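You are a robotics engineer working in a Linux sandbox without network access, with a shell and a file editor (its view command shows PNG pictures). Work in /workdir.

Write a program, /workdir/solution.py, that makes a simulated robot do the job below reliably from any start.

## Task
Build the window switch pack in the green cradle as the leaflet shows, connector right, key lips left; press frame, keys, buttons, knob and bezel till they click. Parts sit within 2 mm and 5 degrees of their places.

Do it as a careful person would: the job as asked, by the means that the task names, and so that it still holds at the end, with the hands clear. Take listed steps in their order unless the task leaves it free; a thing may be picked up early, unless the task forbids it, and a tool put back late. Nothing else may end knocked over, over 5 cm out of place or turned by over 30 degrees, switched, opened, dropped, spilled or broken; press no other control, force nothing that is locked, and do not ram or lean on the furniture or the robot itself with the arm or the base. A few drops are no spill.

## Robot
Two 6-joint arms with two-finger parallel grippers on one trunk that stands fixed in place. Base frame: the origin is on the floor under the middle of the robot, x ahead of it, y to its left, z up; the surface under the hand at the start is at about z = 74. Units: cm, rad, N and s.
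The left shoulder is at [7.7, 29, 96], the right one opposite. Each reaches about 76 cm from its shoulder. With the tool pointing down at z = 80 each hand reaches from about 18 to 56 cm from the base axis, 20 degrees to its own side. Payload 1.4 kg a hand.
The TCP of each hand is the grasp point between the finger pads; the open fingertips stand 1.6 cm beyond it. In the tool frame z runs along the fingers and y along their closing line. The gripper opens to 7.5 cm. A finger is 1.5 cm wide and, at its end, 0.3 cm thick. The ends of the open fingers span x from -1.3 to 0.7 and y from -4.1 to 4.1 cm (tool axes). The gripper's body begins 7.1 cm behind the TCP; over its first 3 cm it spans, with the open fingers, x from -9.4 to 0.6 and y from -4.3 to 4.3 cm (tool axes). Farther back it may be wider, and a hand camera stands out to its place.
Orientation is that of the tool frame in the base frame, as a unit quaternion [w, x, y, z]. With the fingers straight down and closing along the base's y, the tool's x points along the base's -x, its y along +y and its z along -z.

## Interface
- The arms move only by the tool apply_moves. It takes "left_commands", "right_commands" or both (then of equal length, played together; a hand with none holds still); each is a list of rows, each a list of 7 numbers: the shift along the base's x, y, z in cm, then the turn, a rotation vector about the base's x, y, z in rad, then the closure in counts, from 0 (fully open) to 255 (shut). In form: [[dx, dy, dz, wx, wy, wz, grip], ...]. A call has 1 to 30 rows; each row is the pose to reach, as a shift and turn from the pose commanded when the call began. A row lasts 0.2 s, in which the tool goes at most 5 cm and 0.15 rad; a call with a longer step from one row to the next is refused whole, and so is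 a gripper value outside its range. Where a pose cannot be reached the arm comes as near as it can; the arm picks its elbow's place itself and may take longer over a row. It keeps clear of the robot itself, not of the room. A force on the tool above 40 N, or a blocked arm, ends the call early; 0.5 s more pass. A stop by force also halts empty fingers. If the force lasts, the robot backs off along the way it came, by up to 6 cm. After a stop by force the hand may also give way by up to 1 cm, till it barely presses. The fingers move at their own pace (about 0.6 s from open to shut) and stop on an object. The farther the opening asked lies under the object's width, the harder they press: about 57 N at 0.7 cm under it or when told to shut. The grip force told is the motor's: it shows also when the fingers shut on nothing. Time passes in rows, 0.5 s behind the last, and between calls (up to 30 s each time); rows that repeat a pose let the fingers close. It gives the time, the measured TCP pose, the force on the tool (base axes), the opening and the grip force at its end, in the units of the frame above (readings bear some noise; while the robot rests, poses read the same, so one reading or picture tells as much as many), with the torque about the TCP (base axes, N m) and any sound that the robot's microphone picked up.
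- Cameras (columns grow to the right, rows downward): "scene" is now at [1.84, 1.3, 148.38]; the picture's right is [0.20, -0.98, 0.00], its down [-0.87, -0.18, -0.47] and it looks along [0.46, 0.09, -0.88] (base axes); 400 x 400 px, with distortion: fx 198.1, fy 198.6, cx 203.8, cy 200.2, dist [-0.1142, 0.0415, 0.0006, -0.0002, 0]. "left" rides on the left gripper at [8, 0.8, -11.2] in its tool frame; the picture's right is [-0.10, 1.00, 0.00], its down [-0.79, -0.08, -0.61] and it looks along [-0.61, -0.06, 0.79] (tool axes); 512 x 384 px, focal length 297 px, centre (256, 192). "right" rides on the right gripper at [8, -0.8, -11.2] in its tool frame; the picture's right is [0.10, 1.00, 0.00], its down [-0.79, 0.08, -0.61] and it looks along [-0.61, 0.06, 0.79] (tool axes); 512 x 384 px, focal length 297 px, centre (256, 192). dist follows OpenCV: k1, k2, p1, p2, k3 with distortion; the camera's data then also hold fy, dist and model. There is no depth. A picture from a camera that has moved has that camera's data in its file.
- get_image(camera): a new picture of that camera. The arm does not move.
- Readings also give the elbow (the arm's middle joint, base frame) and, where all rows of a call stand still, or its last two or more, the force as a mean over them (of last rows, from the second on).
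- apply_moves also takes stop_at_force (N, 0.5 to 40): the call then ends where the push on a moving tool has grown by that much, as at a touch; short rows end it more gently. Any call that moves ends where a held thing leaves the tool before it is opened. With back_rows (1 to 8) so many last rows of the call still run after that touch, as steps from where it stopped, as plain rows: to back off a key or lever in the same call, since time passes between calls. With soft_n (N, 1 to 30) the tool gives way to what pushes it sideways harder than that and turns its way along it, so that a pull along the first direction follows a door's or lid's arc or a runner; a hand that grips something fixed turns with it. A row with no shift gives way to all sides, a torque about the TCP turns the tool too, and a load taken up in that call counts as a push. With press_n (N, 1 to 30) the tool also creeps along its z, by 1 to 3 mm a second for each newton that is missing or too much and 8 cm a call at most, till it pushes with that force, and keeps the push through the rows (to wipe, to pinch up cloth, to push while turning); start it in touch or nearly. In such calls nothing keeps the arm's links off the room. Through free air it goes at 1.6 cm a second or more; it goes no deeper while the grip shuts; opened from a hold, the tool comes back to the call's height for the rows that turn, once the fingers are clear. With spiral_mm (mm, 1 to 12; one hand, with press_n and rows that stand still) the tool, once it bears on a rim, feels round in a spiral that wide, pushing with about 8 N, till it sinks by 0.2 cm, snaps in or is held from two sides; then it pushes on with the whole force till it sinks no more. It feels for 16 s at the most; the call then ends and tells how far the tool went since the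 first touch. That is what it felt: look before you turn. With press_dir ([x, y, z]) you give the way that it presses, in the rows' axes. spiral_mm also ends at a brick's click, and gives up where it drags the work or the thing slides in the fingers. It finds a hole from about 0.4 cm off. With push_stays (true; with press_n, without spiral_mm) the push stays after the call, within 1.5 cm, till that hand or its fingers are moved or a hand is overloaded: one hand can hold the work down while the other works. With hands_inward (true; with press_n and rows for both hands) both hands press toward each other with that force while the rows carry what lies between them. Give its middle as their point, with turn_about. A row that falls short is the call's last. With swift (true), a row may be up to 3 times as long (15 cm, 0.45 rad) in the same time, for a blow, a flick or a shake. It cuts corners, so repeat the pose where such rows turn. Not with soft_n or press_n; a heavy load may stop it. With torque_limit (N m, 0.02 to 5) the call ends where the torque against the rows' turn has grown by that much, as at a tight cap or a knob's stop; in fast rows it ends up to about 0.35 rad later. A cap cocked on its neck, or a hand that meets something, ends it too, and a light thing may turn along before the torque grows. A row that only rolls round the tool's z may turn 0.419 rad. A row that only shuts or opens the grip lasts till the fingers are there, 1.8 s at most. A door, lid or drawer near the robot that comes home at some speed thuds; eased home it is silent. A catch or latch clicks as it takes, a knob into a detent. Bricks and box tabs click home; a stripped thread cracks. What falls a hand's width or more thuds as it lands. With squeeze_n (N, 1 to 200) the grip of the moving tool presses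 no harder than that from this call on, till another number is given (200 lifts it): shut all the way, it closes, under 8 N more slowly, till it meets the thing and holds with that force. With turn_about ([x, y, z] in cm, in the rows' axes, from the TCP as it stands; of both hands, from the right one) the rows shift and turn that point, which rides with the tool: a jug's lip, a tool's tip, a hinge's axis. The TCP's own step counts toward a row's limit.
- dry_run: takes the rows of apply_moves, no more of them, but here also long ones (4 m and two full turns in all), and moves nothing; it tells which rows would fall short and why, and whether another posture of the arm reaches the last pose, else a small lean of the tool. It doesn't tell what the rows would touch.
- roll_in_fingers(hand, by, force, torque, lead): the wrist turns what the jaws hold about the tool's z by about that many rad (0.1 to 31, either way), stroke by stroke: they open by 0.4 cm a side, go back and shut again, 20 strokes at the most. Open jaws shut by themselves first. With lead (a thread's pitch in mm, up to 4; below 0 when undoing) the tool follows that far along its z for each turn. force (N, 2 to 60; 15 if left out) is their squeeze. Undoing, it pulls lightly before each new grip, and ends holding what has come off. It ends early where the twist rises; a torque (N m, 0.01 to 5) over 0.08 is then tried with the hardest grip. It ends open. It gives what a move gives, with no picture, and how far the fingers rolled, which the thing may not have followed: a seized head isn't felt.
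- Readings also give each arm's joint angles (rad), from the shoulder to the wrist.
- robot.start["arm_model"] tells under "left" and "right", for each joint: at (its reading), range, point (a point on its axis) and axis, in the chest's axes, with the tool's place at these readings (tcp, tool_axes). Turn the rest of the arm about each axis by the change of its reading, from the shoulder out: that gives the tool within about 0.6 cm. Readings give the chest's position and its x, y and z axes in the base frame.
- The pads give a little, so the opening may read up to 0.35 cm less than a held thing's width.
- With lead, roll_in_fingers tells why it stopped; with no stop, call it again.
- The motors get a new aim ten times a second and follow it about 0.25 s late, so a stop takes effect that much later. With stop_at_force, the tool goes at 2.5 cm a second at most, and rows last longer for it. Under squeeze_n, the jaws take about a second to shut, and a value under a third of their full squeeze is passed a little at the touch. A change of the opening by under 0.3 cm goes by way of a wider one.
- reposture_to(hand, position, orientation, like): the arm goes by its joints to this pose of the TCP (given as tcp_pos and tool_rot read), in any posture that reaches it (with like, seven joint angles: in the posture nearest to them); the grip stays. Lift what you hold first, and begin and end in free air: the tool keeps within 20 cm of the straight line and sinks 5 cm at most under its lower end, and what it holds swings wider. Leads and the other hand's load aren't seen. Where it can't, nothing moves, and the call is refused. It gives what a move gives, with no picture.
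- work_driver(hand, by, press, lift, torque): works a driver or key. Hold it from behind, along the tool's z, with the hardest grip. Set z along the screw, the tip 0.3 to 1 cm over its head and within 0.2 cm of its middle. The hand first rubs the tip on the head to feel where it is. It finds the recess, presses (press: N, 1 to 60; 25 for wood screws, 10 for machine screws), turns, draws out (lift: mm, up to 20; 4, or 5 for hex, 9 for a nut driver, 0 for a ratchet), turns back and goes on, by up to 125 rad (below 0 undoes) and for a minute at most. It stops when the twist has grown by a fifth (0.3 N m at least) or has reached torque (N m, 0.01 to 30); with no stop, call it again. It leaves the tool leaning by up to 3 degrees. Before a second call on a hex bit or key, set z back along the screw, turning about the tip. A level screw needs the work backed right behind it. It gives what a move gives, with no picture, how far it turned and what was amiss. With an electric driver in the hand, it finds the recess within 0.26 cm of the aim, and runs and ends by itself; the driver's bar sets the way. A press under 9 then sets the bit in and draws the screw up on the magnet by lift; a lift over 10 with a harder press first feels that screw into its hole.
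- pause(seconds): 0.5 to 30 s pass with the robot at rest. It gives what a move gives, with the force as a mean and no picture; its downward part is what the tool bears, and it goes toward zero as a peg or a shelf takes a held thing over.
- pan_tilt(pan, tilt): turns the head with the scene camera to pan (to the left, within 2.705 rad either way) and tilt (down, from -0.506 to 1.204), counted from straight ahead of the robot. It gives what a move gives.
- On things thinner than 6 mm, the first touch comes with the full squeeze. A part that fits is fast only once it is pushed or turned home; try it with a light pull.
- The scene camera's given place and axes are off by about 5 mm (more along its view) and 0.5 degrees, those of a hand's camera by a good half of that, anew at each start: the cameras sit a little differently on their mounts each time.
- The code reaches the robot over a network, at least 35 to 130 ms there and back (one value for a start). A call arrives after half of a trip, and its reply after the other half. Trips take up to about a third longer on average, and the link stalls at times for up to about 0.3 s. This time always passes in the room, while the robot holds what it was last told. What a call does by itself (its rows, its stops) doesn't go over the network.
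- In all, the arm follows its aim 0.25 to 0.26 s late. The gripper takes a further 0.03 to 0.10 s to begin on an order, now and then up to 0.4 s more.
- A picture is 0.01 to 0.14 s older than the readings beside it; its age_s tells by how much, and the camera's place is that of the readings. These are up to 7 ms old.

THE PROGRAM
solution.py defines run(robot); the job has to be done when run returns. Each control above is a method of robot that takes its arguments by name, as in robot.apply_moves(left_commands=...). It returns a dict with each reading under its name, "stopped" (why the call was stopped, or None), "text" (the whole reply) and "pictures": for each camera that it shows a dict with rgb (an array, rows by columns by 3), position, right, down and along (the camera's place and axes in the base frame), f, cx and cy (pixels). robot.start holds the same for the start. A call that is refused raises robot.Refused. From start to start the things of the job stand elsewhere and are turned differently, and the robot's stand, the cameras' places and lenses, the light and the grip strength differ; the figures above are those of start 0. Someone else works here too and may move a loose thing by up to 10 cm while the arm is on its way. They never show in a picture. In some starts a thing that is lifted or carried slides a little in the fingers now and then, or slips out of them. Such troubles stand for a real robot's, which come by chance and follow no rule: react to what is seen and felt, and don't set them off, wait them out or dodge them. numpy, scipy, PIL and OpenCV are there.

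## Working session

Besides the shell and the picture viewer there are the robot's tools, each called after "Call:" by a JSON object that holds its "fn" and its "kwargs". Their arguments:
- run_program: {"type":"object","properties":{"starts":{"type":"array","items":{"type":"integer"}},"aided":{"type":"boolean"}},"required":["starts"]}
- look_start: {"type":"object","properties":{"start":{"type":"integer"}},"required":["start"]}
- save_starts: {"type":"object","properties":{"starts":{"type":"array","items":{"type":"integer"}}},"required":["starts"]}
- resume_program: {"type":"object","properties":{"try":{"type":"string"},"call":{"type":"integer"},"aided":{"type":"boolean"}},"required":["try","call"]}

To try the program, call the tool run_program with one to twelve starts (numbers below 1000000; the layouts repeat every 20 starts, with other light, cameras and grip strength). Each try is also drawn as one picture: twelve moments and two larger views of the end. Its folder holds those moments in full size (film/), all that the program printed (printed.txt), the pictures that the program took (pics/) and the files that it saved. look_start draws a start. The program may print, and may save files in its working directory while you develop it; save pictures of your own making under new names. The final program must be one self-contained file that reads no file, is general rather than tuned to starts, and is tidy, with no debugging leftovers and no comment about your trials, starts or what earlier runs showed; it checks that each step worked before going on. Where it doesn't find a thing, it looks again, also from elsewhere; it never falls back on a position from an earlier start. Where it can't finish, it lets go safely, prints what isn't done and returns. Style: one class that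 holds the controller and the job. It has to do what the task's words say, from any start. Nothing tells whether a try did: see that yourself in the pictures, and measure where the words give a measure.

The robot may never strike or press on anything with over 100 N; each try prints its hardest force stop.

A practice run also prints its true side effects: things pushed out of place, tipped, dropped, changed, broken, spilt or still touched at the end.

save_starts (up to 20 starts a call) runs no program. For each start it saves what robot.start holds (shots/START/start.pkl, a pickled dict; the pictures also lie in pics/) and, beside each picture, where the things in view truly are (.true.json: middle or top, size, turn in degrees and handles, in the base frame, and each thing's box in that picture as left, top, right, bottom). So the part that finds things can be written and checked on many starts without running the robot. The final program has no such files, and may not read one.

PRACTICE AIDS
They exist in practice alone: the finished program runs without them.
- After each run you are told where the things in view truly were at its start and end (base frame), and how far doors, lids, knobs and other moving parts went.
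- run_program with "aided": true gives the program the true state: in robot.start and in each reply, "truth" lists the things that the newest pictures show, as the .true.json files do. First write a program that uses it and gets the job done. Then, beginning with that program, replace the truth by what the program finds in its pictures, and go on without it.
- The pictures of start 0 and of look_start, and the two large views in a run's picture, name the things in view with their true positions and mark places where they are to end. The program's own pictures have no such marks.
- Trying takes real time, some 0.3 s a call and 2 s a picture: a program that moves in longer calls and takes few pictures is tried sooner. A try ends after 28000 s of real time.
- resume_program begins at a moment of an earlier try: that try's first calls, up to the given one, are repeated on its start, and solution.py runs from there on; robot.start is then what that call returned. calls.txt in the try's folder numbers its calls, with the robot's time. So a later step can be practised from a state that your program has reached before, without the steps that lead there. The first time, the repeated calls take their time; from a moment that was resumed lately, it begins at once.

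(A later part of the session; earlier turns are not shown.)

View /tmp/m.png

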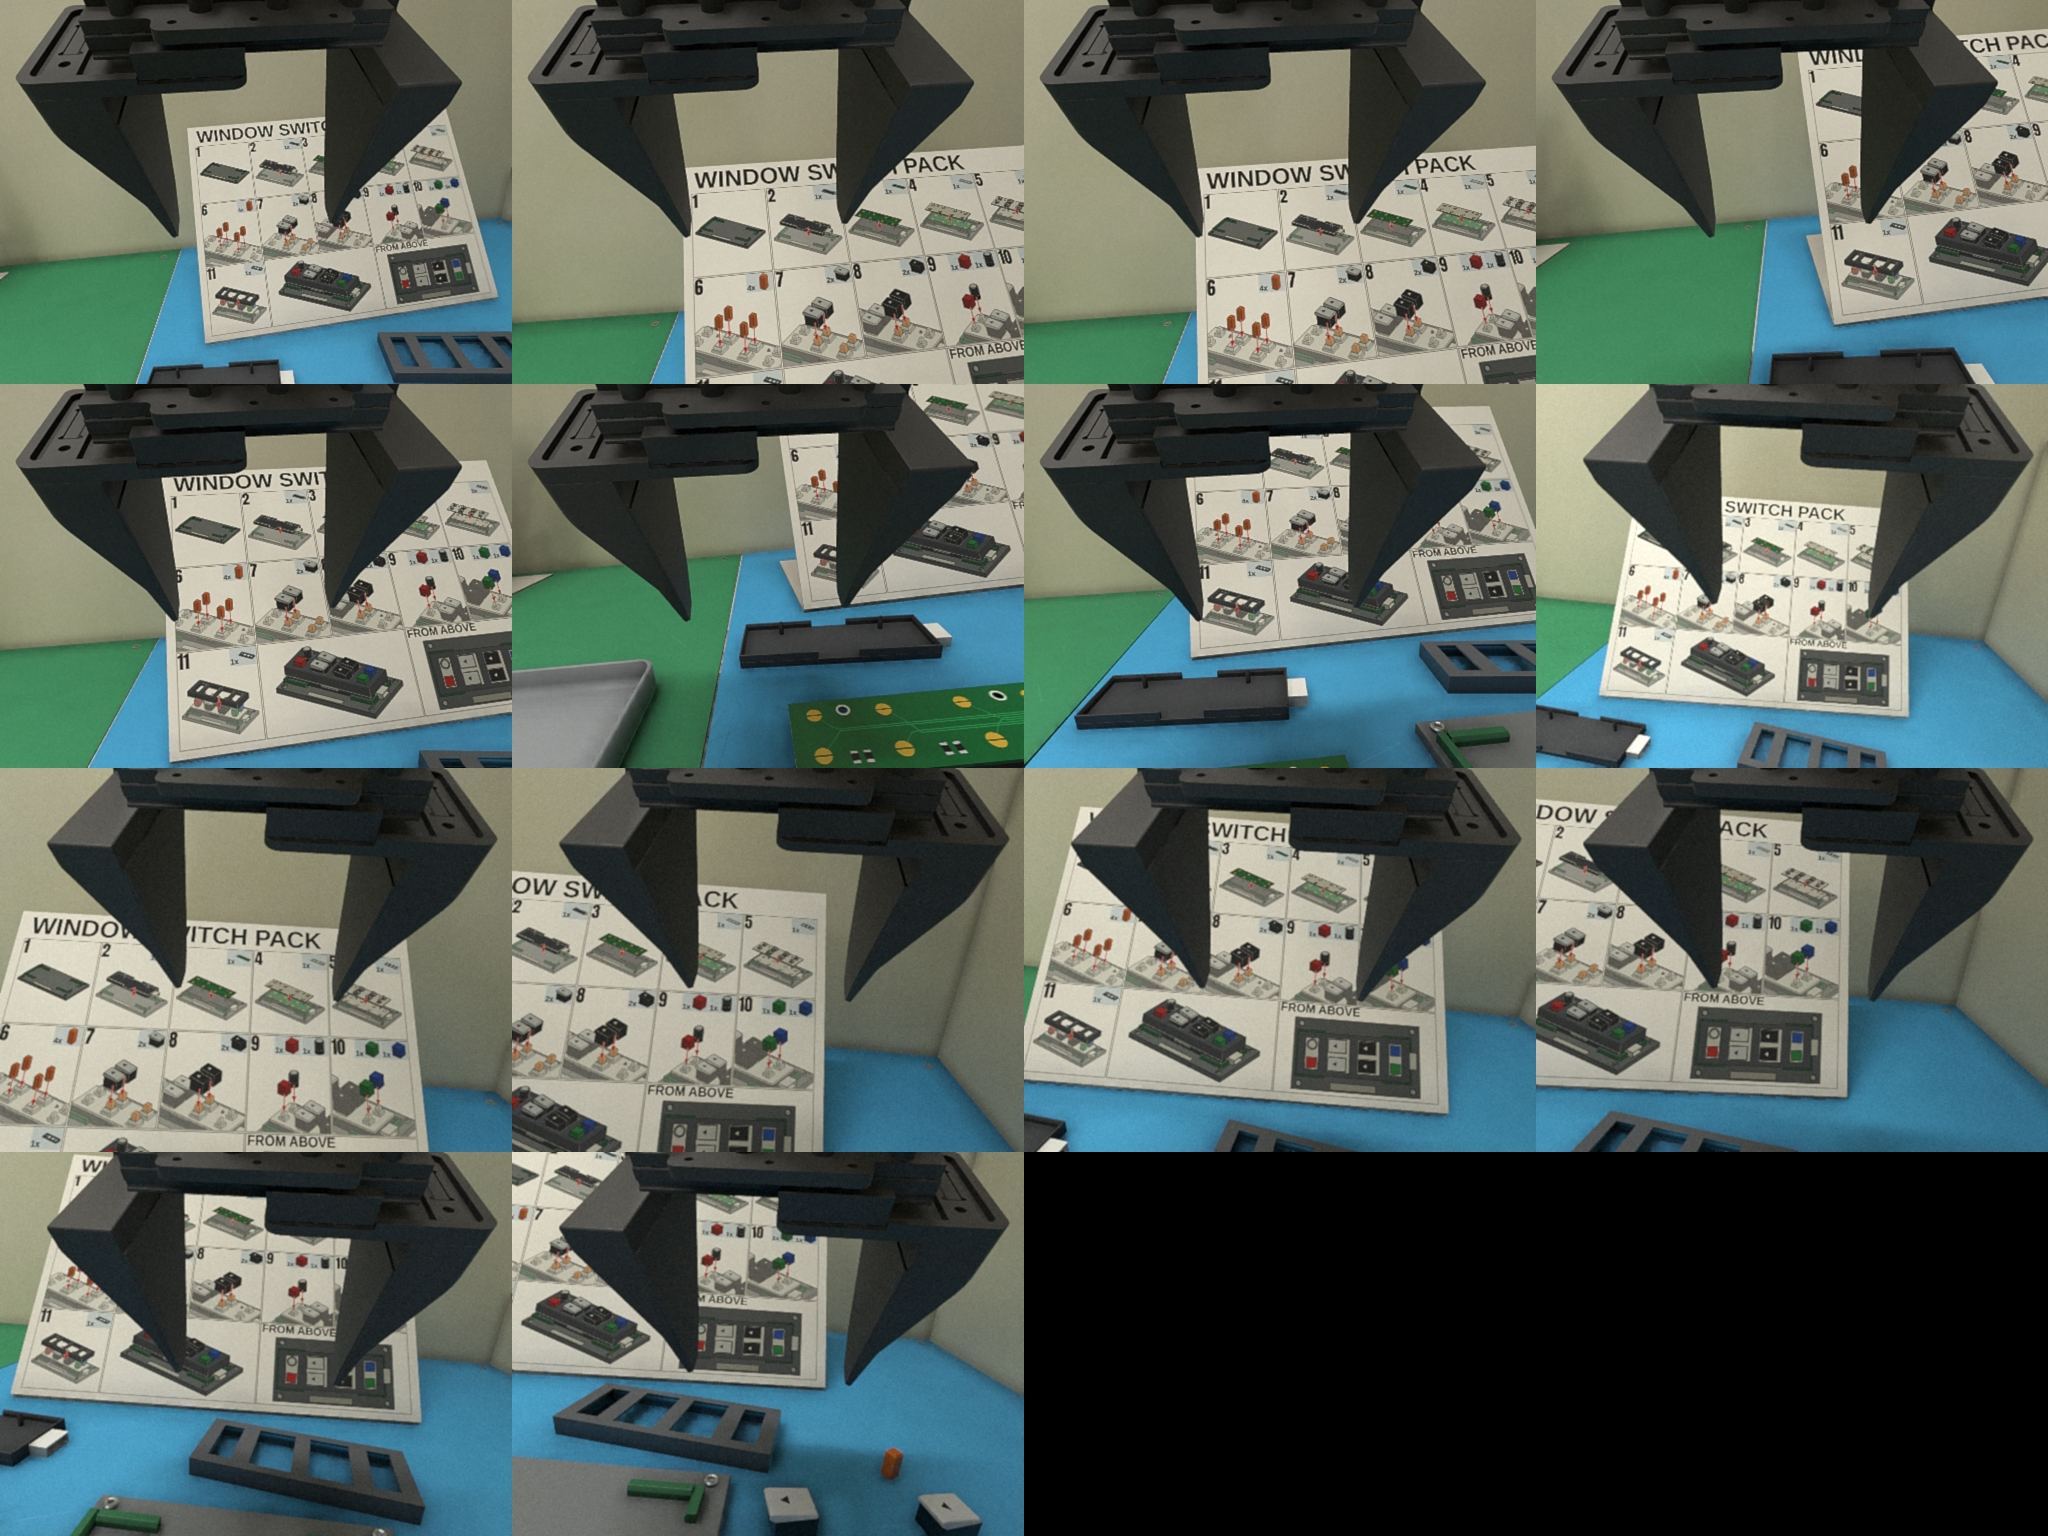

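```bash
cd /workdir/dev; cat > kin0.py <<'EOF'
import numpy as np, pickle
from scipy.spatial.transform import Rotation as Rot
np.set_printoptions(precision=3,suppress=True,linewidth=170)
def qR(q): return Rot.from_quat([q[1],q[2],q[3],q[0]]).as_matrix()
IDX=[0,1,3,4,5,6]
class Kin:
    def __init__(s,m):
        s.at=np.array(m['at'])[IDX]; s.pt=np.array(m['point'])[IDX]+[0,0,96]; s.ax=np.array(m['axis'])[IDX]
        s.ax/=np.linalg.norm(s.ax,axis=1)[:,None]
        s.tcp=np.array(m['tcp'])+[0,0,96]; s.R=Rot.from_matrix(np.array(m['tool_axes']).T).as_matrix(); s.rng=np.array(m['range'])[IDX]
    def fk(s,q,full=False):
        R=np.eye(3);t=np.zeros(3);P=[];A=[]
        for i in range(6):
            P.append(R@s.pt[i]+t);A.append(R@s.ax[i])
            r=Rot.from_rotvec(s.ax[i]*(q[i]-s.at[i])).as_matrix()
            t=t+R@(s.pt[i]-r@s.pt[i]);R=R@r
        p=R@s.tcp+t
        if full: return p,R@s.R,np.array(P),np.array(A)
        return p,R@s.R
    def jac(s,q):
        p,R,P,A=s.fk(q,True)
        return np.vstack([np.cross(A,p-P).T,A.T])
    def ik(s,p,R,q):
        q=np.array(q,float)
        for i in range(50):
            p1,R1=s.fk(q); e=np.r_[p-p1,Rot.from_matrix(R@R1.T).as_rotvec()]
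            if np.abs(e).max()<1e-6: break
            d=np.linalg.lstsq(s.jac(q),e,rcond=None)[0]; q+=d*min(1,.3/np.abs(d).max())
        return q
EOF
python3 -c "
from kin0 import *
for s in (0,1,5):
  st=pickle.load(open(f'../shots/{s}/start.pkl','rb'))
  for h in ('left','right'):
    k=Kin(st['arm_model'][h])
    p,R,P,A=k.fk([0,0,np.pi/2,0,np.pi/2,0],True)
    print(s,h,p,R.ravel()); 
    if s<1: print(np.c_[P,A])
st=pickle.load(open('../shots/1/start.pkl','rb'))
import re
print(st['arm_model']['right']['tool_axes'], qR(st['right_tool_rot']))
k=Kin(st['arm_model']['right'])
print(k.fk(np.array([-0.183, -0.007, 0.0, 1.765, 1.381, 1.573, -0.171])[IDX]),[28.22, -34.89, 99.74])
k=Kin(st['arm_model']['left'])
print(k.fk(np.array([-0.295, 0.017, 0.0, 1.747, 1.384, 1.578, -0.288])[IDX]),[27.9, 38.06, 99.56])
for s in range(20):
  st=pickle.load(open(f'../shots/{s}/start.pkl','rb'))
  print(s,st['left_tcp_pos'],st['right_tcp_pos'],st['chest position'],st['head pan, tilt'],[st['pictures'][c]['f'] for c in ('scene','left','right')],st['left_joint angles'][6],st['right_joint angles'][6])
"; grep -n -i -A3 "short" ../runs/003_start1/printed.txt | head
```

```text
0 left [ 56.527  30.    123.991] [-0.  0.  1.  0.  1. -0. -1.  0. -0.]
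[[  6.     30.     91.91    0.      0.     -1.   ]
 [  8.002  29.998  96.      0.      1.      0.   ]
 [  7.997  29.998 122.398   0.      1.      0.   ]
 [ 32.503  29.996 128.398   0.      1.     -0.   ]
 [ 39.901  30.002 132.342   0.     -0.      1.   ]
 [ 43.433  29.997 128.4    -1.      0.      0.   ]]
0 right [ 56.528 -29.993 124.   ] [-0. -0.  1.  0.  1.  0. -1.  0. -0.]
[[  6.    -30.     91.91    0.      0.      1.   ]
 [  8.001 -30.001  96.     -0.      1.      0.   ]
 [  7.999 -29.994 122.399  -0.      1.     -0.   ]
 [ 32.498 -29.991 128.399  -0.      1.      0.   ]
 [ 39.903 -30.    132.347  -0.     -0.     -1.   ]
 [ 43.429 -29.994 128.402   1.      0.     -0.   ]]
1 left [ 56.53   29.995 124.011] [ 0.  0.  1. -0.  1. -0. -1. -0.  0.]
1 right [ 56.533 -30.002 123.998] [-0.  0.  1. -0.  1. -0. -1. -0. -0.]
5 left [ 56.534  30.001 124.002] [-0.  0.  1.  0.  1. -0. -1.  0. -0.]
5 right [ 56.53  -30.003 124.004] [ 0. -0.  1. -0.  1.  0. -1. -0.  0.]
[[-1.0, -0.0101, -0.0006], [-0.0101, 0.9999, 0.0092], [0.0005, 0.0092, -1.0]] [[-1.    -0.01  -0.   ]
 [-0.01   1.     0.008]
 [-0.     0.008 -1.   ]]
(array([ 28.211, -34.909,  99.696]), array([[-1.   ,  0.012,  0.002],
       [ 0.012,  1.   , -0.003],
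       [-0.002, -0.003, -1.   ]])) [28.22, -34.89, 99.74]
(array([27.871, 38.074, 99.588]), array([[-1.   , -0.007, -0.008],
       [-0.007,  1.   ,  0.005],
       [ 0.008,  0.005, -1.   ]])) [27.9, 38.06, 99.56]
0 [30.49, 13.42, 95.49] [30.89, -12.0, 95.63] [0.0, -0.01, 96.0] [0.199, 1.086] [198.1, 296.6, 296.6] 0.51 0.536
1 [32.46, 8.5, 95.59] [34.34, -19.31, 95.59] [-0.01, 0.01, 96.01] [-0.131, 1.089] [204.3, 296.6, 296.6] 0.606 0.302
2 [31.54, 23.91, 98.38] [26.82, -4.31, 95.57] [0.01, 0.01, 96.0] [0.251, 1.072] [197.9, 296.6, 296.6] 0.195 0.78
3 [33.55, 20.76, 95.55] [29.04, -41.34, 95.32] [0.0, 0.01, 96.0] [0.115, 1.007] [179.9, 296.6, 296.6] 0.276 -0.377
4 [31.92, 23.38, 101.45] [28.13, -43.46, 95.29] [0.01, -0.0, 96.0] [0.028, 0.922] [179.9, 296.6, 296.6] 0.213 -0.456
5 [31.55, 34.72, 95.28] [27.84, -32.33, 95.53] [0.01, 0.01, 95.98] [-0.422, 1.021] [169.2, 296.6, 296.6] -0.141 -0.112
6 [30.22, 14.0, 99.79] [31.16, -11.08, 95.62] [0.03, -0.03, 96.0] [0.255, 1.056] [170.3, 296.6, 296.6] 0.497 0.552
7 [28.61, 42.67, 95.38] [33.62, -20.6, 95.54] [0.01, -0.01, 96.0] [0.038, 0.92] [181.5, 296.6, 296.6] -0.426 0.276
8 [35.38, 17.68, 95.55] [30.68, -12.41, 95.66] [-0.01, -0.01, 96.02] [0.209, 1.089] [173.9, 296.6, 296.6] 0.344 0.527
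9 [35.33, 17.66, 95.55] [26.25, -45.89, 95.27] [-0.01, -0.01, 96.0] [0.108, 1.094] [184.4, 296.6, 296.6] 0.346 -0.559
10 [26.61, -3.9, 96.07] [15.71, -53.79, 101.19] [0.01, -0.01, 96.0] [-0.702, 1.052] [213.1, 296.6, 296.6] 0.923 -1.026
11 [30.92, 24.68, 99.46] [29.1, -41.5, 99.24] [0.01, 0.02, 96.0] [0.138, 1.077] [182.6, 296.6, 296.6] 0.176 -0.38
12 [31.18, 11.2, 99.06] [30.23, -13.84, 98.18] [-0.0, -0.0, 95.98] [0.183, 1.114] [203.9, 296.6, 296.6] 0.548 0.501
13 [33.09, 30.61, 97.79] [29.55, -40.23, 97.32] [0.01, -0.02, 96.0] [0.176, 1.103] [202.1, 296.6, 296.6] -0.037 -0.339
14 [30.53, 13.04, 101.32] [31.19, -11.5, 95.58] [0.01, -0.01, 96.0] [0.129, 1.122] [208.4, 296.6, 296.6] 0.515 0.546
15 [33.91, 20.09, 95.57] [28.38, -43.32, 99.11] [0.0, 0.01, 96.0] [0.243, 1.096] [194.8, 296.6, 296.6] 0.288 -0.45
16 [32.08, 23.23, 95.56] [28.72, -41.86, 97.45] [0.01, 0.0, 95.99] [0.456, 0.991] [198.7, 296.6, 296.6] 0.215 -0.394
17 [31.02, 11.82, 99.4] [30.08, -14.23, 99.0] [-0.01, 0.02, 96.01] [0.286, 1.094] [183.7, 296.6, 296.6] 0.538 0.496
18 [35.49, 17.33, 95.56] [27.09, -45.23, 100.76] [-0.02, 0.0, 95.99] [0.279, 1.075] [210.5, 296.6, 296.6] 0.349 -0.525
19 [36.64, 25.47, 95.52] [29.05, -41.34, 95.15] [-0.01, 0.0, 96.0] [0.471, 1.1] [167.6, 296.6, 296.6] 0.119 -0.377
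```

```bash
cd /workdir/dev; cat > base1.py <<'EOF'
import os, time
def Rz(a): return Rot.from_rotvec([0,0,a]).as_matrix()
def Ry(a): return Rot.from_rotvec([0,a,0]).as_matrix()
def Rx(a): return Rot.from_rotvec([a,0,0]).as_matrix()
DOWN=np.diag([-1.,1,-1])
def tool(yaw,pitch=0,roll=0): return Rz(np.radians(yaw))@Ry(-np.radians(pitch))@Rx(np.radians(roll))@DOWN
class Dev:
    def __init__(s,robot):
        s.r=robot; s.last=robot.start; s.log=[]; s.hist=[]
        s.k={h:Kin(robot.start['arm_model'][h]) for h in('left','right')}
        s.cmd={h:s.pose(h) for h in('left','right')}
        s.grip={'left':0,'right':0}
    def pose(s,h): return np.array(s.last[h+'_tcp_pos']),qR(s.last[h+'_tool_rot'])
    def q(s,h): return np.array(s.last[h+'_joint angles'])[IDX]
    def qc(s,h): return s.k[h].ik(*s.cmd[h],s.q(h))
    def path(s,h,poses,**kw):
        p0,R0=s.cmd[h]
        rows=[[float(v) for v in (*(p-p0),*Rot.from_matrix(R@R0.T).as_rotvec(),s.grip[h])] for p,R in poses]
        s.last=s.r.apply_moves(**{h+'_commands':rows},**kw); s.cmd[h]=poses[-1]
        return s.last
    def note(s,h,tag=''):
        print(tag,s.last['time'],'qerr',((s.q(h)-s.qc(h))*1000).round(0),'perr',(s.pose(h)[0]-s.cmd[h][0]).round(2),'F',s.last[h+'_ft_force'],s.last[h+'_torque'],s.last['stopped'] or '')
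        s.hist.append((tag,s.last['time'],s.qc(h),s.q(h),s.pose(h),s.last[h+'_ft_force'],s.last[h+'_torque']))
    def go(s,h,p,R=None,grip=None,step=3.,hold=0,**kw):
        p0,R0=s.cmd[h]; p=np.array(p,float)
        if R is None:R=R0
        if grip is not None:s.grip[h]=grip
        d=p-p0; w=Rot.from_matrix(R@R0.T).as_rotvec()
        n=int(max(1,np.ceil(np.linalg.norm(d)/step),np.ceil(np.linalg.norm(w)/.13)))
        return s.path(h,[(p0+d*min(1,(i+1)/n),Rot.from_rotvec(w*min(1,(i+1)/n)).as_matrix()@R0) for i in range(n+hold)],**kw)
    def ok(s,h,p,R):
        k=s.k[h]; q=k.ik(np.array(p,float),R,s.q(h)); return np.linalg.norm(k.fk(q)[0]-p)<.01 and (q>k.rng[:,0]+.03).all() and (q<k.rng[:,1]-.03).all() and q[2]>.45
    def rep(s,h,p,R):
        q=Rot.from_matrix(R).as_quat()
        s.last=s.r.reposture_to(hand=h,position=[float(v) for v in p],orientation=[float(q[i]) for i in (3,0,1,2)]); s.cmd[h]=(np.array(p,float),R)
        return s.last
    def snap(s,c,tag=''):
        o=s.r.get_image(camera=c); s.log.append(dict(tag=tag,cam=c,pic=o['pictures'][c],truth=o.get('truth'),cmd=dict(s.cmd),last={k:v for k,v in s.last.items() if k not in('pictures','truth')}))
        return o
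    def pause(s,t): s.last=s.r.pause(seconds=t)
    def save(s): pickle.dump((s.log,s.hist),open('log.pkl','wb'))
EOF
cat > e2.py <<'EOF'
def run(robot):
    d=Dev(robot)
    d.go('right',[28,-35,100],tool(0))
    h='left';k=d.k[h]
    o=robot.dry_run(left_commands=[[0,0,0,0,0,0,0],[50,0,0,0,0,0,0]]); print(o)
    o=d.rep(h,[46,0,86],tool(-35,15)); print([l for l in o['text'].split('\n') if not l.startswith(('left_','right_'))]); d.note(h,'rep')
    for t in (.5,.5,1,2,4,8): d.pause(t); d.note(h,'pause')
    q0=d.qc(h)
    sg=np.array([1,1,-1,1,1,1.])
    for a in list(range(1,11))+list(range(9,-11,-1)):
        d.path(h,[k.fk(q0+a*.006*sg)]); d.note(h,'ramp%d'%a)
    for t in (.5,2,4): d.pause(t); d.note(h,'pause')
    d.path(h,[k.fk(q0)]); d.note(h,'back')
    for i in range(4): d.path(h,[k.fk(q0)]*2); d.note(h,'still')
    d.save()
EOF
cat kin0.py base1.py e2.py > ../solution.py
```

```text
(no output)
```

Call:
{"fn": "run_program", "kwargs": {"starts": [1], "aided": true}}

```text
start 1: the program ran to its end; ended at 60 s after 47 calls; force stops 0; side effects: none; picture: runs/004_start1/film.png
truly, at the start (base frame, cm): dark grey housing middle [55.8, 13.3, 74.9], turned -94.0 degrees; green circuit board middle [46.0, 11.3, 75.4], turned -90.0 degrees; silicone key pad middle [36.6, 11.3, 75.5], turned -99.0 degrees; orange pusher middle [42.8, 20.5, 75.0], turned 120.0 degrees; orange pusher middle [33.4, -21.7, 75.0], turned 154.0 degrees; orange pusher middle [35.6, -26.1, 75.0], turned 153.0 degrees; orange pusher middle [52.7, -29.1, 75.0], turned -58.0 degrees; white guide frame middle [28.1, 12.0, 75.7], turned -84.0 degrees; silver window key middle [48.3, -22.1, 74.9], turned -78.0 degrees; silver window key middle [48.8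, -30.5, 74.9], turned -74.0 degrees; black window key middle [38.3, -22.3, 74.9], turned -122.0 degrees; black window key middle [37.3, -34.7, 74.9], turned -114.0 degrees; red push button middle [33.6, 1.1, 74.7], turned -158.0 degrees; blue push button middle [32.3, -30.2, 74.7], turned -154.0 degrees; green push button middle [40.5, 0.7, 74.7], turned -128.0 degrees; black mirror knob middle [27.1, -0.2, 75.0], turned 138.0 degrees
truly, at the end (base frame, cm): dark grey housing middle [55.8, 13.3, 74.9], turned -94.0 degrees; green circuit board middle [46.0, 11.3, 75.4], turned -90.0 degrees; silicone key pad middle [36.6, 11.3, 75.5], turned -99.0 degrees; orange pusher middle [42.8, 20.5, 75.0], turned 120.0 degrees; orange pusher middle [33.4, -21.7, 75.0], turned 154.0 degrees; orange pusher middle [35.6, -26.1, 75.0], turned 153.0 degrees; orange pusher middle [52.7, -29.1, 75.0], turned -58.0 degrees; white guide frame middle [28.1, 12.0, 75.7], turned -84.0 degrees; silver window key middle [48.3, -22.1, 74.9], turned -78.0 degrees; silver window key middle [48.8, -30.5, 74.9], turned -74.0 degrees; black window key middle [38.3, -22.3, 74.9], turned -122.0 degrees; black window key middle [37.3, -34.7, 74.9], turned -114.0 degrees; red push button middle [33.6, 1.1, 74.7], turned -158.0 degrees; blue push button middle [32.3, -30.2, 74.7], turned -154.0 degrees; green push button middle [40.5, 0.7, 74.7], turned -128.0 degrees; black mirror knob middle [27.1, -0.2, 75.0], turned 138.0 degrees
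13 -0.01 -0.06] F [2.7, -2.8, 1.2] [0.07, 0.01, 0.05] 
ramp3 36.1 qerr [  7.  12. -16.  18.  10.  12.] perr [-0.27 -0.09 -0.22] F [1.7, -1.9, 1.0] [0.03, -0.03, 0.06] 
ramp2 36.9 qerr [  8.  18. -20.  22.  11.  11.] perr [-0.31 -0.11 -0.36] F [3.1, -3.6, 1.1] [0.07, 0.03, 0.07] 
ramp1 37.7 qerr [ 11.  23. -16.  16.  12.  12.] perr [-0.42 -0.14 -0.76] F [4.6, -4.6, -0.3] [0.06, 0.0, 0.06] 
ramp0 38.5 qerr [ 8. 27. -6. 10. 11. 14.] perr [-0.5   0.01 -1.19] F [6.3, -5.5, 0.3] [0.04, 0.01, 0.06] 
ramp-1 39.3 qerr [ 7. 33. -5. 11. 12. 12.] perr [-0.5   0.12 -1.47] F [2.8, -2.9, -0.9] [0.0, 0.02, 0.06] 
ramp-2 40.0 qerr [ 8. 32. -7. 10. 11. 11.] perr [-0.43  0.04 -1.31] F [5.9, -4.5, 0.1] [0.02, 0.03, 0.04] 
ramp-3 40.8 qerr [  9.  36. -13.  16.  13.  11.] perr [-0.43  0.08 -1.4 ] F [4.1, -3.4, -0.2] [0.01, -0.01, 0.06] 
ramp-4 41.6 qerr [ 6. 34. -9. 10. 11. 10.] perr [-0.36  0.09 -1.38] F [5.8, -5.0, -0.1] [0.0, 0.02, 0.09] 
ramp-5 42.6 qerr [  8.  40. -15.  14.  13.  11.] perr [-0.41 -0.01 -1.49] F [3.2, -3.2, -0.9] [0.02, 0.02, 0.02] 
ramp-6 43.4 qerr [ 6. 30. -5. 11.  9. 10.] perr [-0.46  0.11 -1.32] F [6.4, -4.8, 0.9] [0.06, 0.0, 0.06] 
ramp-7 44.2 qerr [ 8. 32. -8. 12. 13. 11.] perr [-0.46  0.01 -1.35] F [4.0, -4.1, -0.5] [0.01, -0.01, 0.02] 
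ramp-8 45.0 qerr [  9.  35. -10.  14.  14.  10.] perr [-0.45  0.06 -1.42] F [5.9, -5.1, 0.4] [0.06, 0.04, 0.05] 
ramp-9 45.8 qerr [ 10.  37. -16.  17.  13.  11.] perr [-0.44 -0.03 -1.43] F [5.0, -4.3, -0.6] [0.04, 0.01, 0.05] 
ramp-10 46.7 qerr [  9.  33. -10.  14.  13.  10.] perr [-0.46  0.02 -1.35] F [6.3, -4.4, -0.5] [0.01, 0.06, 0.05] 
pause 47.8 qerr [ 9. 29. -1.  7. 12. 10.] perr [-0.49  0.02 -1.4 ] F [4.5, -4.5, 0.6] [0.04, 0.02, 0.06] 
pause 50.3 qerr [ 9. 28. -1.  7. 12. 10.] perr [-0.48  0.04 -1.38] F [4.7, -4.2, 1.4] [0.08, 0.03, 0.05] 
pause 54.9 qerr [ 7. 28. -0.  7. 12. 10.] perr [-0.47  0.06 -1.34] F [4.9, -2.7, -0.4] [0.04, 0.01, 0.01] 
back 55.8 qerr [ -1. -29.  15. -25. -19. -17.] perr [ 0.29 -0.43  1.04] F [-6.3, 4.4, -1.4] [0.02, -0.05, -0.04] 
still 56.8 qerr [  1. -22.  12. -11.  -8. -10.] perr [ 0.07 -0.22  0.75] F [-5.5, 4.6, -1.4] [-0.12, 0.02, -0.06] 
still 57.8 qerr [  1. -22.  12. -11.  -8. -10.] perr [ 0.07 -0.22  0.75] F [-6.1, 5.0, 0.0] [-0.04, -0.04, -0.04] 
still 58.9 qerr [  1. -20.  10. -11.  -8. -10.] perr [ 0.08 -0.22  0.75] F [-5.6, 4.8, -1.1] [-0.07, -0.05, -0.03] 
still 59.9 qerr [  1. -20.  10. -11.  -8. -10.] perr [ 0.08 -0.23  0.75] F [-5.5, 4.9, -0.7] [-0.05, -0.03, -0.05]
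```

```bash
cd /workdir/runs; head -c 4200 004*/printed.txt
```

```text
{'stopped': None, 'text': 'left hand would fall short: row 2 (row 2: joint 4 at its end (1 is at the shoulder); short by 40.0 cm and 0.0 rad; no clear posture reaches the last pose from here)', 'left hand would fall short': 'row 2 (row 2: joint 4 at its end (1 is at the shoulder); short by 40.0 cm and 0.0 rad; no clear posture reaches the last pose from here)', 'truth': [{'name': 'dark grey housing', 'centre': [55.8, 13.3, 74.9], 'size': [16.2, 5.0, 1.8], 'yaw': -94.0, 'tilt': 0, 'foot_top_z': [74.0, 75.8]}, {'name': 'green circuit board', 'centre': [46.0, 11.3, 75.4], 'size': [14.2, 4.4, 0.2], 'yaw': -90.0, 'tilt': 0, 'foot_top_z': [75.3, 75.5]}, {'name': 'silicone key pad', 'centre': [36.6, 11.3, 75.5], 'size': [14.2, 4.4, 0.4], 'yaw': -99.0, 'tilt': 0, 'foot_top_z': [75.3, 75.7]}, {'name': 'orange pusher', 'centre': [42.8, 20.5, 75.0], 'size': [0.8, 0.8, 2.0], 'yaw': 120.0, 'tilt': 0, 'foot_top_z': [74.0, 76.0]}, {'name': 'orange pusher', 'centre': [33.4, -21.7, 75.0], 'size': [0.8, 0.8, 2.0], 'yaw': 154.0, 'tilt': 0, 'foot_top_z': [74.0, 76.0]}, {'name': 'orange pusher', 'centre': [35.6, -26.1, 75.0], 'size': [0.8, 0.8, 2.0], 'yaw': 153.0, 'tilt': 0, 'foot_top_z': [74.0, 76.0]}, {'name': 'orange pusher', 'centre': [52.7, -29.1, 75.0], 'size': [0.8, 0.8, 2.0], 'yaw': -58.0, 'tilt': 0, 'foot_top_z': [74.0, 76.0]}, {'name': 'white guide frame', 'centre': [28.1, 12.0, 75.7], 'size': [14.8, 5.0, 1.4], 'yaw': -84.0, 'tilt': 0, 'foot_top_z': [75.0, 76.4]}, {'name': 'silver window key', 'centre': [48.3, -22.1, 74.9], 'size': [2.5, 1.9, 1.8], 'yaw': -78.0, 'tilt': 0, 'foot_top_z': [74.0, 75.8]}, {'name': 'silver window key', 'centre': [48.8, -30.5, 74.9], 'size': [2.5, 1.9, 1.8], 'yaw': -74.0, 'tilt': 0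, 'foot_top_z': [74.0, 75.8]}, {'name': 'black window key', 'centre': [38.3, -22.3, 74.9], 'size': [2.5, 1.9, 1.8], 'yaw': -122.0, 'tilt': 0, 'foot_top_z': [74.0, 75.8]}, {'name': 'black window key', 'centre': [37.3, -34.7, 74.9], 'size': [2.5, 1.9, 1.8], 'yaw': -114.0, 'tilt': 0, 'foot_top_z': [74.0, 75.8]}, {'name': 'red push button', 'centre': [33.6, 1.1, 74.7], 'size': [1.4, 1.4, 1.5], 'yaw': -158.0, 'tilt': 0, 'foot_top_z': [74.0, 75.5]}, {'name': 'blue push button', 'centre': [32.3, -30.2, 74.7], 'size': [1.4, 1.4, 1.5], 'yaw': -154.0, 'tilt': 0, 'foot_top_z': [74.0, 75.5]}, {'name': 'green push button', 'centre': [40.5, 0.7, 74.7], 'size': [1.4, 1.4, 1.5], 'yaw': -128.0, 'tilt': 0, 'foot_top_z': [74.0, 75.5]}, {'name': 'black mirror knob', 'centre': [27.1, -0.2, 75.0], 'size': [1.5, 1.5, 2.0], 'yaw': 138.0, 'tilt': 0, 'foot_top_z': [74.0, 76.0]}], 'pictures': {}}
['time: 3.0', 'chest position: [-0.01, 0.01, 96.01]', 'chest axes: [[1.0, 0.0, 0.0], [0.0, 1.0, 0.0], [0.0, 0.0, 1.0]]', 'head pan, tilt: [-0.131, 1.089]']
rep 3.0 qerr [ -2. -11.  31.  26.   1.  49.] perr [-1.05  0.74 -0.34] F [-5.7, 4.0, -1.0] [0.01, 0.03, 0.01] 
pause 4.0 qerr [ -4. -10.  15.  12.   1.  13.] perr [-0.37  0.45  0.05] F [-4.2, 2.7, -1.2] [0.01, 0.03, 0.03] 
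pause 5.1 qerr [ -2. -10.  15.  12.   1.  13.] perr [-0.36  0.45  0.06] F [-3.6, 2.7, -1.3] [0.01, 0.04, 0.05] 
pause 6.7 qerr [ -2. -10.  13.  12.   1.  13.] perr [-0.35  0.43  0.06] F [-4.3, 3.3, -0.7] [0.04, 0.05, 0.05] 
pause 9.3 qerr [ -2. -10.  13.  12.   1.  13.] perr [-0.34  0.41  0.08] F [-4.3, 2.5, -1.0] [0.02, 0.06, 0.04] 
pause 13.8 qerr [ -2. -10.  12.  12.   1.  13.] perr [-0.33  0.38  0.12] F [-4.1, 3.6, -0.5] [0.01, 0.07, 0.0] 
pause 22.4 qerr [-2. -8. 10. 12.  1. 13.] perr [-0.29  0.33  0.15] F [-3.5, 3.7, 0.0] [0.02, 0.03, 0.03] 
ramp1 23.2 qerr [ -7. -16.  16.   1.  -5.   7.] perr [-0.05  0.37  0.28] F [-0.6, 0.1, -0.1] [0.02, 0.04, 0.0] 
ramp2 24.0 qerr [ -7. -20.  11.  -5. -11.   1.] perr [0.14 0.15 0.64] F [-5.5, 4.2, 0.6] [-0.03, -0.01, -0.04] 
ramp3 24.8 qerr [ -7. -26.  16. -11. -16.  -4.] perr [0.2  0.03 0.83] F [-2.3, 3.1, 0.0] [-0.06, 0.01, -0.04] 
ramp4 25.6 qerr [ -6. -27.  18. -14. -13. -10.] perr [ 0.17 -0.    0.77] F [-5.9, 5.5, -1.1] [-0.03, -0.01, -0.03] 
ramp5 26.5 qerr [ -5. -29.  24. -18.  -7. -10.] perr [0.18 0.05 0.8 ] F [-4.3, 4.6, -1.0] [-0.09, -0.02, -0.05] 
ramp6 27.3 qerr [ -5. -23.  13. -12.  -8.  -9.] perr [ 0.27 -0.    0.8 ] F [-6.3, 6.0, -1.7] [
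```

```bash
cd /workdir/dev; cat >> base1.py <<'EOF'
    def mount(s,h):
        st=s.r.start; c=st['pictures'][h]; p,R=np.array(st[h+'_tcp_pos']),qR(st[h+'_tool_rot'])
        return R.T@(c['position']-p), R.T@np.array([c['right'],c['down'],c['along']]).T
    def view(s,h,pt,yaw,pitch,uv=(256,105),z=80.5,tag='',roll=0):
        t,M=s.mount(h); R=tool(yaw,pitch,roll); ray=R@M@np.array([(uv[0]-256)/296.6,(uv[1]-192)/296.6,1])
        cz=z+(R@t)[2]; c=np.array(pt)-ray*((pt[2]-cz)/ray[2]); p=c-R@t
        if not s.ok(h,p,R): L('skip',tag,yaw,pitch); return
        s.go(h,p,R,hold=2)
        if s.last['stopped'] or np.linalg.norm(s.pose(h)[0]-p)>3: print('BAD',tag,s.last['text'])
        s.snap(h,tag)
LOG=open('log.txt','w')
def L(*a): print(*a,file=LOG,flush=True)
EOF
sed -i 's/        print(tag,s.last/        L(tag,s.last/' base1.py
cat > e3.py <<'EOF'
def run(robot):
    d=Dev(robot)
    d.go('right',[22,-45,100],tool(0))
    h='left'
    for tag,pt in [('frame',(28.1,12,76)),('pad',(36.6,11.3,75.7)),('board',(46,11.3,75.5)),('housing',(55.8,13.3,75)),('cradle',(44,-11,75))]:
        for yaw,pitch in [(0,-15),(0,5),(0,22),(-45,10),(-90,0),(-130,0),(45,10)]:
            if tag=='housing' and yaw==0 and pitch<10: continue
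            d.view(h,pt,yaw,pitch,tag=tag)
    d.go('left',[30,20,95],tool(0));d.go('left',[22,45,100],tool(0))
    h='right'
    for tag,pt in [('cradle',(44,-11,75)),('bezel',(55.9,-13.7,75)),('skey',(48.5,-26,75)),('bkey',(35.5,-25,75)),('knob',(29,0,75))]:
        for yaw,pitch in [(0,-10),(0,25),(50,10),(90,0),(-45,20)]:
            if tag=='bezel' and yaw==0 and pitch<10: continue
            d.view(h,pt,yaw,pitch,tag=tag)
    d.save()
EOF
cat kin0.py base1.py e3.py > ../solution.py
```

```text
(no output)
```

Call:
{"fn": "run_program", "kwargs": {"starts": [1], "aided": true}}

```text
start 1: the program ran to its end; ended at 138 s after 91 calls; force stops 0; side effects: none; picture: runs/005_start1/film.png
truly, at the start (base frame, cm): dark grey housing middle [55.8, 13.3, 74.9], turned -94.0 degrees; green circuit board middle [46.0, 11.3, 75.4], turned -90.0 degrees; silicone key pad middle [36.6, 11.3, 75.5], turned -99.0 degrees; orange pusher middle [42.8, 20.5, 75.0], turned 120.0 degrees; orange pusher middle [33.4, -21.7, 75.0], turned 154.0 degrees; orange pusher middle [35.6, -26.1, 75.0], turned 153.0 degrees; orange pusher middle [52.7, -29.1, 75.0], turned -58.0 degrees; white guide frame middle [28.1, 12.0, 75.7], turned -84.0 degrees; silver window key middle [48.3, -22.1, 74.9], turned -78.0 degrees; silver window key middle [48.8, -30.5, 74.9], turned -74.0 degrees; black window key middle [38.3, -22.3, 74.9], turned -122.0 degrees; black window key middle [37.3, -34.7, 74.9], turned -114.0 degrees; red push button middle [33.6, 1.1, 74.7], turned -158.0 degrees; blue push button middle [32.3, -30.2, 74.7], turned -154.0 degrees; green push button middle [40.5, 0.7, 74.7], turned -128.0 degrees; black mirror knob middle [27.1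, -0.2, 75.0], turned 138.0 degrees
truly, at the end (base frame, cm): dark grey housing middle [55.8, 13.3, 74.9], turned -94.0 degrees; green circuit board middle [46.0, 11.3, 75.4], turned -90.0 degrees; silicone key pad middle [36.6, 11.3, 75.5], turned -99.0 degrees; orange pusher middle [52.7, -29.1, 75.0], turned -58.0 degrees; white guide frame middle [28.1, 12.0, 75.7], turned -84.0 degrees; silver window key middle [48.3, -22.1, 74.9], turned -78.0 degrees; silver window key middle [48.8, -30.5, 74.9], turned -74.0 degrees; black window key middle [38.3, -22.3, 74.9], turned -122.0 degrees; red push button middle [33.6, 1.1, 74.7], turned -158.0 degrees; green push button middle [40.5, 0.7, 74.7], turned -128.0 degrees; black mirror knob middle [27.1, -0.2, 75.0], turned 138.0 degrees; grey trim bezel middle [55.9, -13.7, 74.7], turned -98.0 degrees; grey tray middle [41.8, 37.5, 75.1], turned -90.0 degrees; leaflet middle [73.0, -5.0, 87.3], turned -87.0 degrees
```

```bash
cd /workdir/dev; cat ../runs/005*/log.txt | tr '\n' ';'; cat > mont.py <<'EOF'
import sys,pickle,glob,numpy as np,cv2
def load(n):
    return pickle.load(open(glob.glob(f'/workdir/runs/{int(n):03d}_*')[0]+'/log.pkl','rb'))
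def mont(ims,cols,fn='/tmp/m.png'):
    h=max(i.shape[0] for i in ims);w=max(i.shape[1] for i in ims);rows=-(-len(ims)//cols)
    W=np.zeros((rows*h,cols*w,3),np.uint8)
    for k,i in enumerate(ims): W[k//cols*h:k//cols*h+i.shape[0],k%cols*w:k%cols*w+i.shape[1]]=i
    cv2.imwrite(fn,W[...,::-1])
def crop(im,box,s,label=None,gamma=1.,flip=True):
    x0,y0,x1,y1=box; c=cv2.resize(im[y0:y1,x0:x1],None,fx=s,fy=s,interpolation=cv2.INTER_CUBIC)
    c=(255*(c/255.)**gamma).astype(np.uint8)
    if flip:c=c[::-1,::-1].copy()
    if label is not None: cv2.putText(c,str(label),(4,18),0,.6,(255,255,0),2)
    return c
EOF
python3 -c "
from mont import *
log,_=load(5)
print([(i,l['tag']) for i,l in enumerate(log)])
mont([crop(l['pic']['rgb'],(66,0,446,230),.85,i) for i,l in enumerate(log)],6)"
```

```text
skip board 0 -15;skip housing -45 10;skip housing -90 0;skip housing 45 10;skip cradle 0 -15;skip cradle 0 5;skip cradle -45 10;skip cradle -90 0;skip cradle -130 0;skip cradle 45 10;skip bezel 50 10;skip bezel 90 0;skip skey 0 -10;[(0, 'frame'), (1, 'frame'), (2, 'frame'), (3, 'frame'), (4, 'frame'), (5, 'frame'), (6, 'frame'), (7, 'pad'), (8, 'pad'), (9, 'pad'), (10, 'pad'), (11, 'pad'), (12, 'pad'), (13, 'pad'), (14, 'board'), (15, 'board'), (16, 'board'), (17, 'board'), (18, 'board'), (19, 'board'), (20, 'housing'), (21, 'housing'), (22, 'cradle'), (23, 'cradle'), (24, 'cradle'), (25, 'cradle'), (26, 'cradle'), (27, 'cradle'), (28, 'bezel'), (29, 'bezel'), (30, 'skey'), (31, 'skey'), (32, 'skey'), (33, 'skey'), (34, 'bkey'), (35, 'bkey'), (36, 'bkey'), (37, 'bkey'), (38, 'bkey'), (39, 'knob'), (40, 'knob'), (41, 'knob'), (42, 'knob'), (43, 'knob')]
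```

View /tmp/m.png

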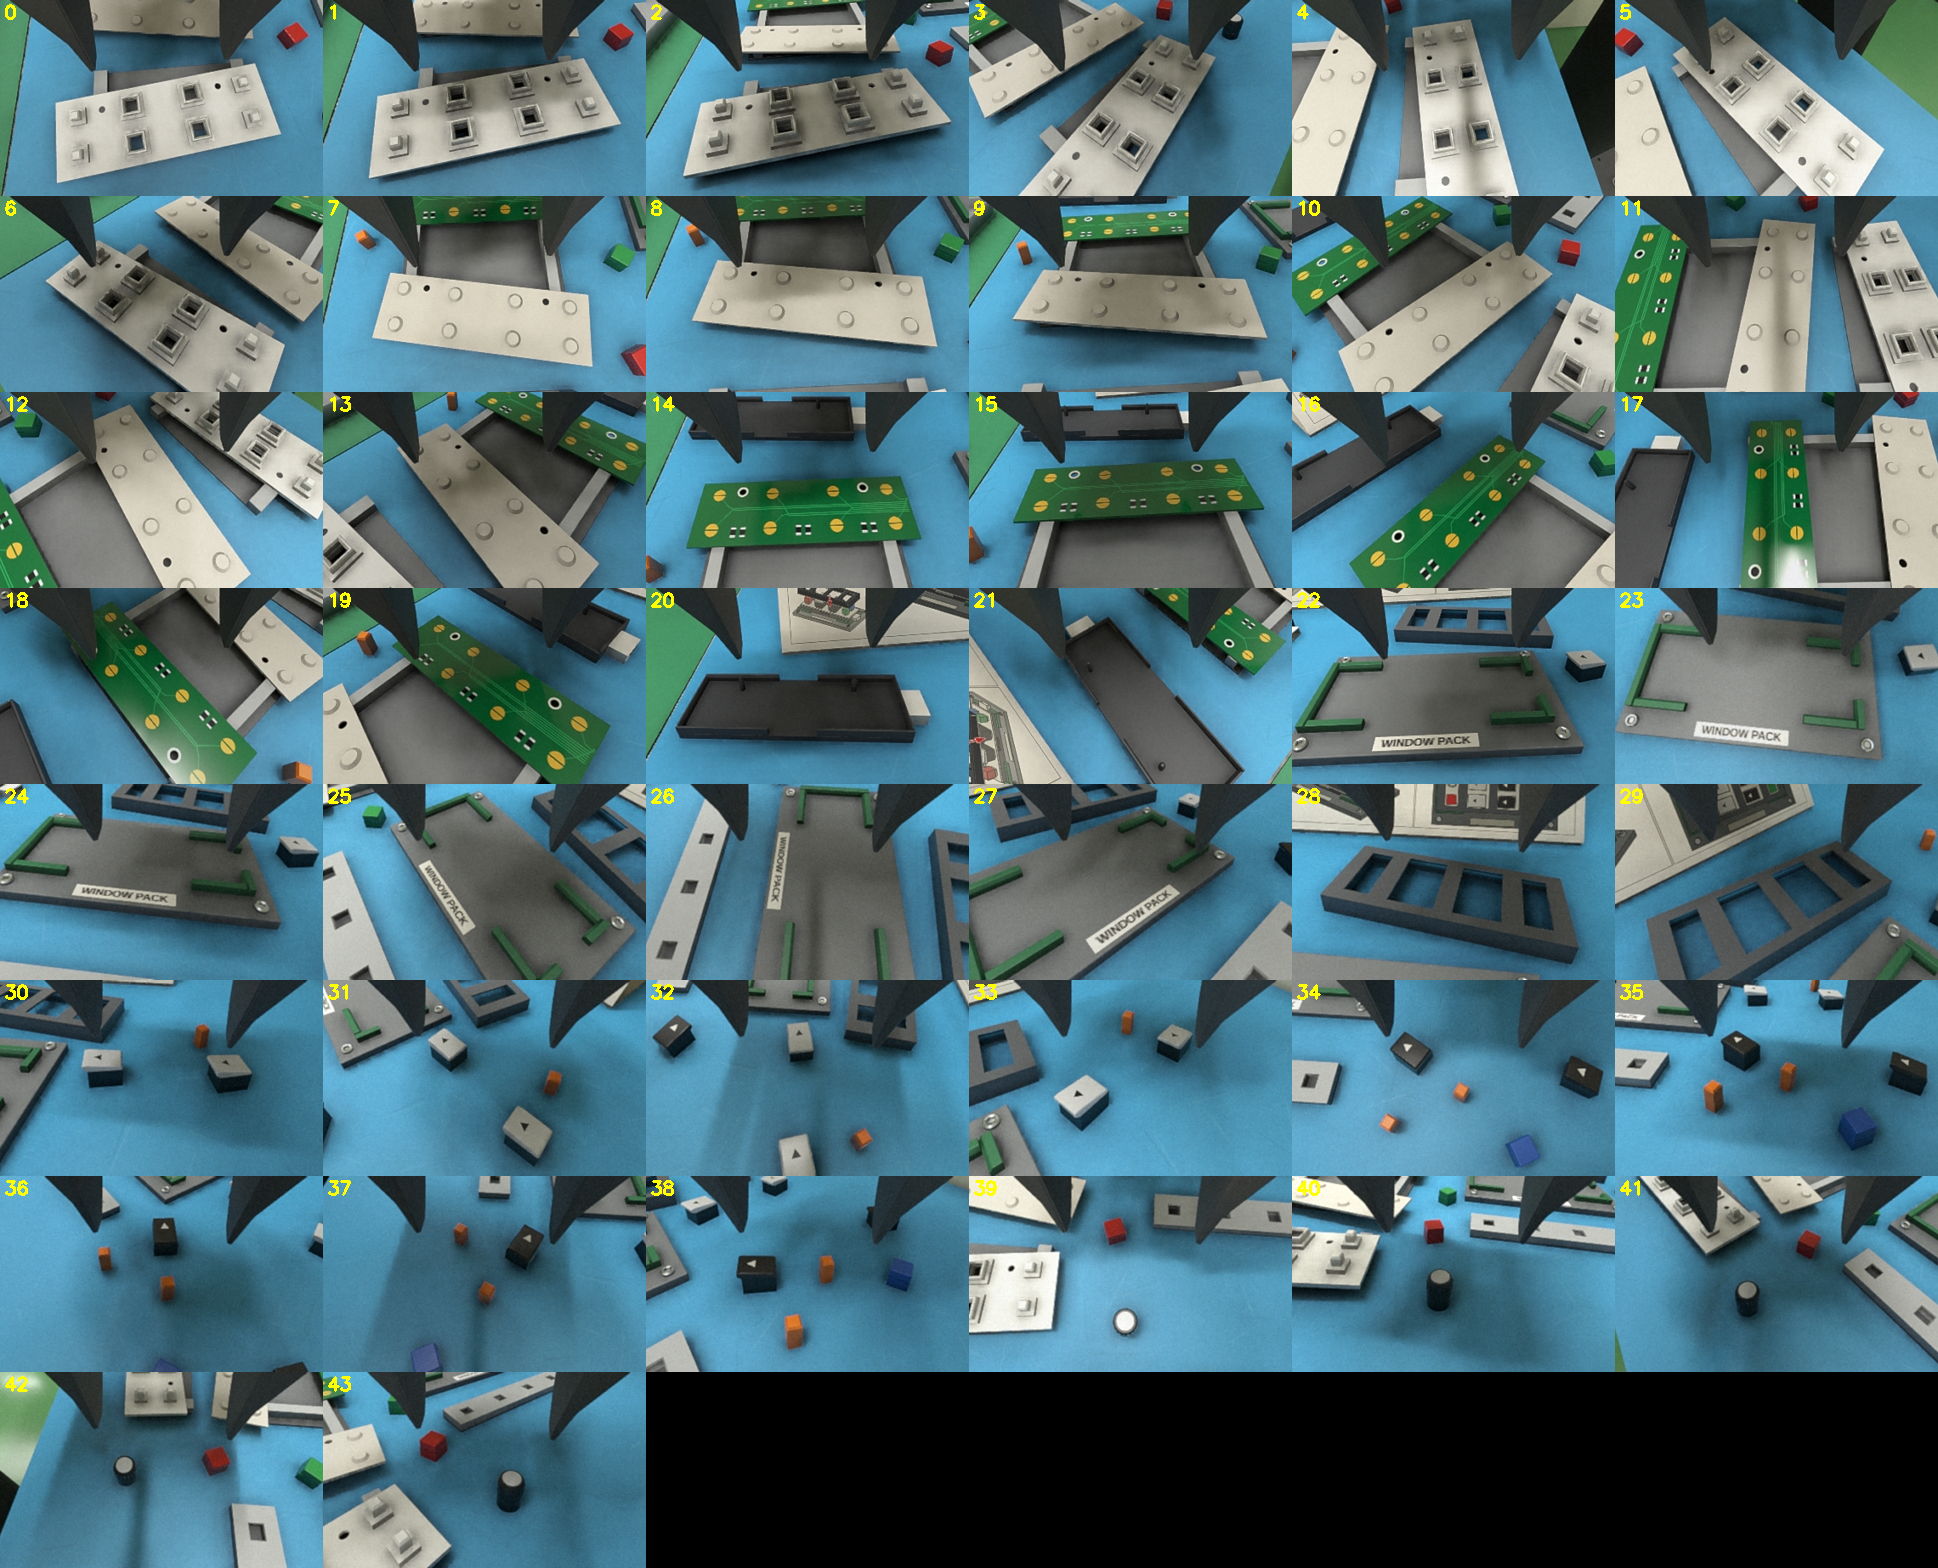

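```bash
cd /workdir/dev; python3 -c "
from mont import *
log,_=load(5)
I=lambda i:log[i]['pic']['rgb']
mont([crop(I(1),(90,10,400,170),3,1),crop(I(2),(80,10,400,170),3,2),crop(I(20),(105,30,415,150),3,20,.5),crop(I(28),(105,15,415,170),3,28,.6),crop(I(21),(140,0,350,200),3,21,.5)[:480],crop(I(38),(180,20,360,130),4.3,38,.6)],2)"
```

```text
(no output)
```

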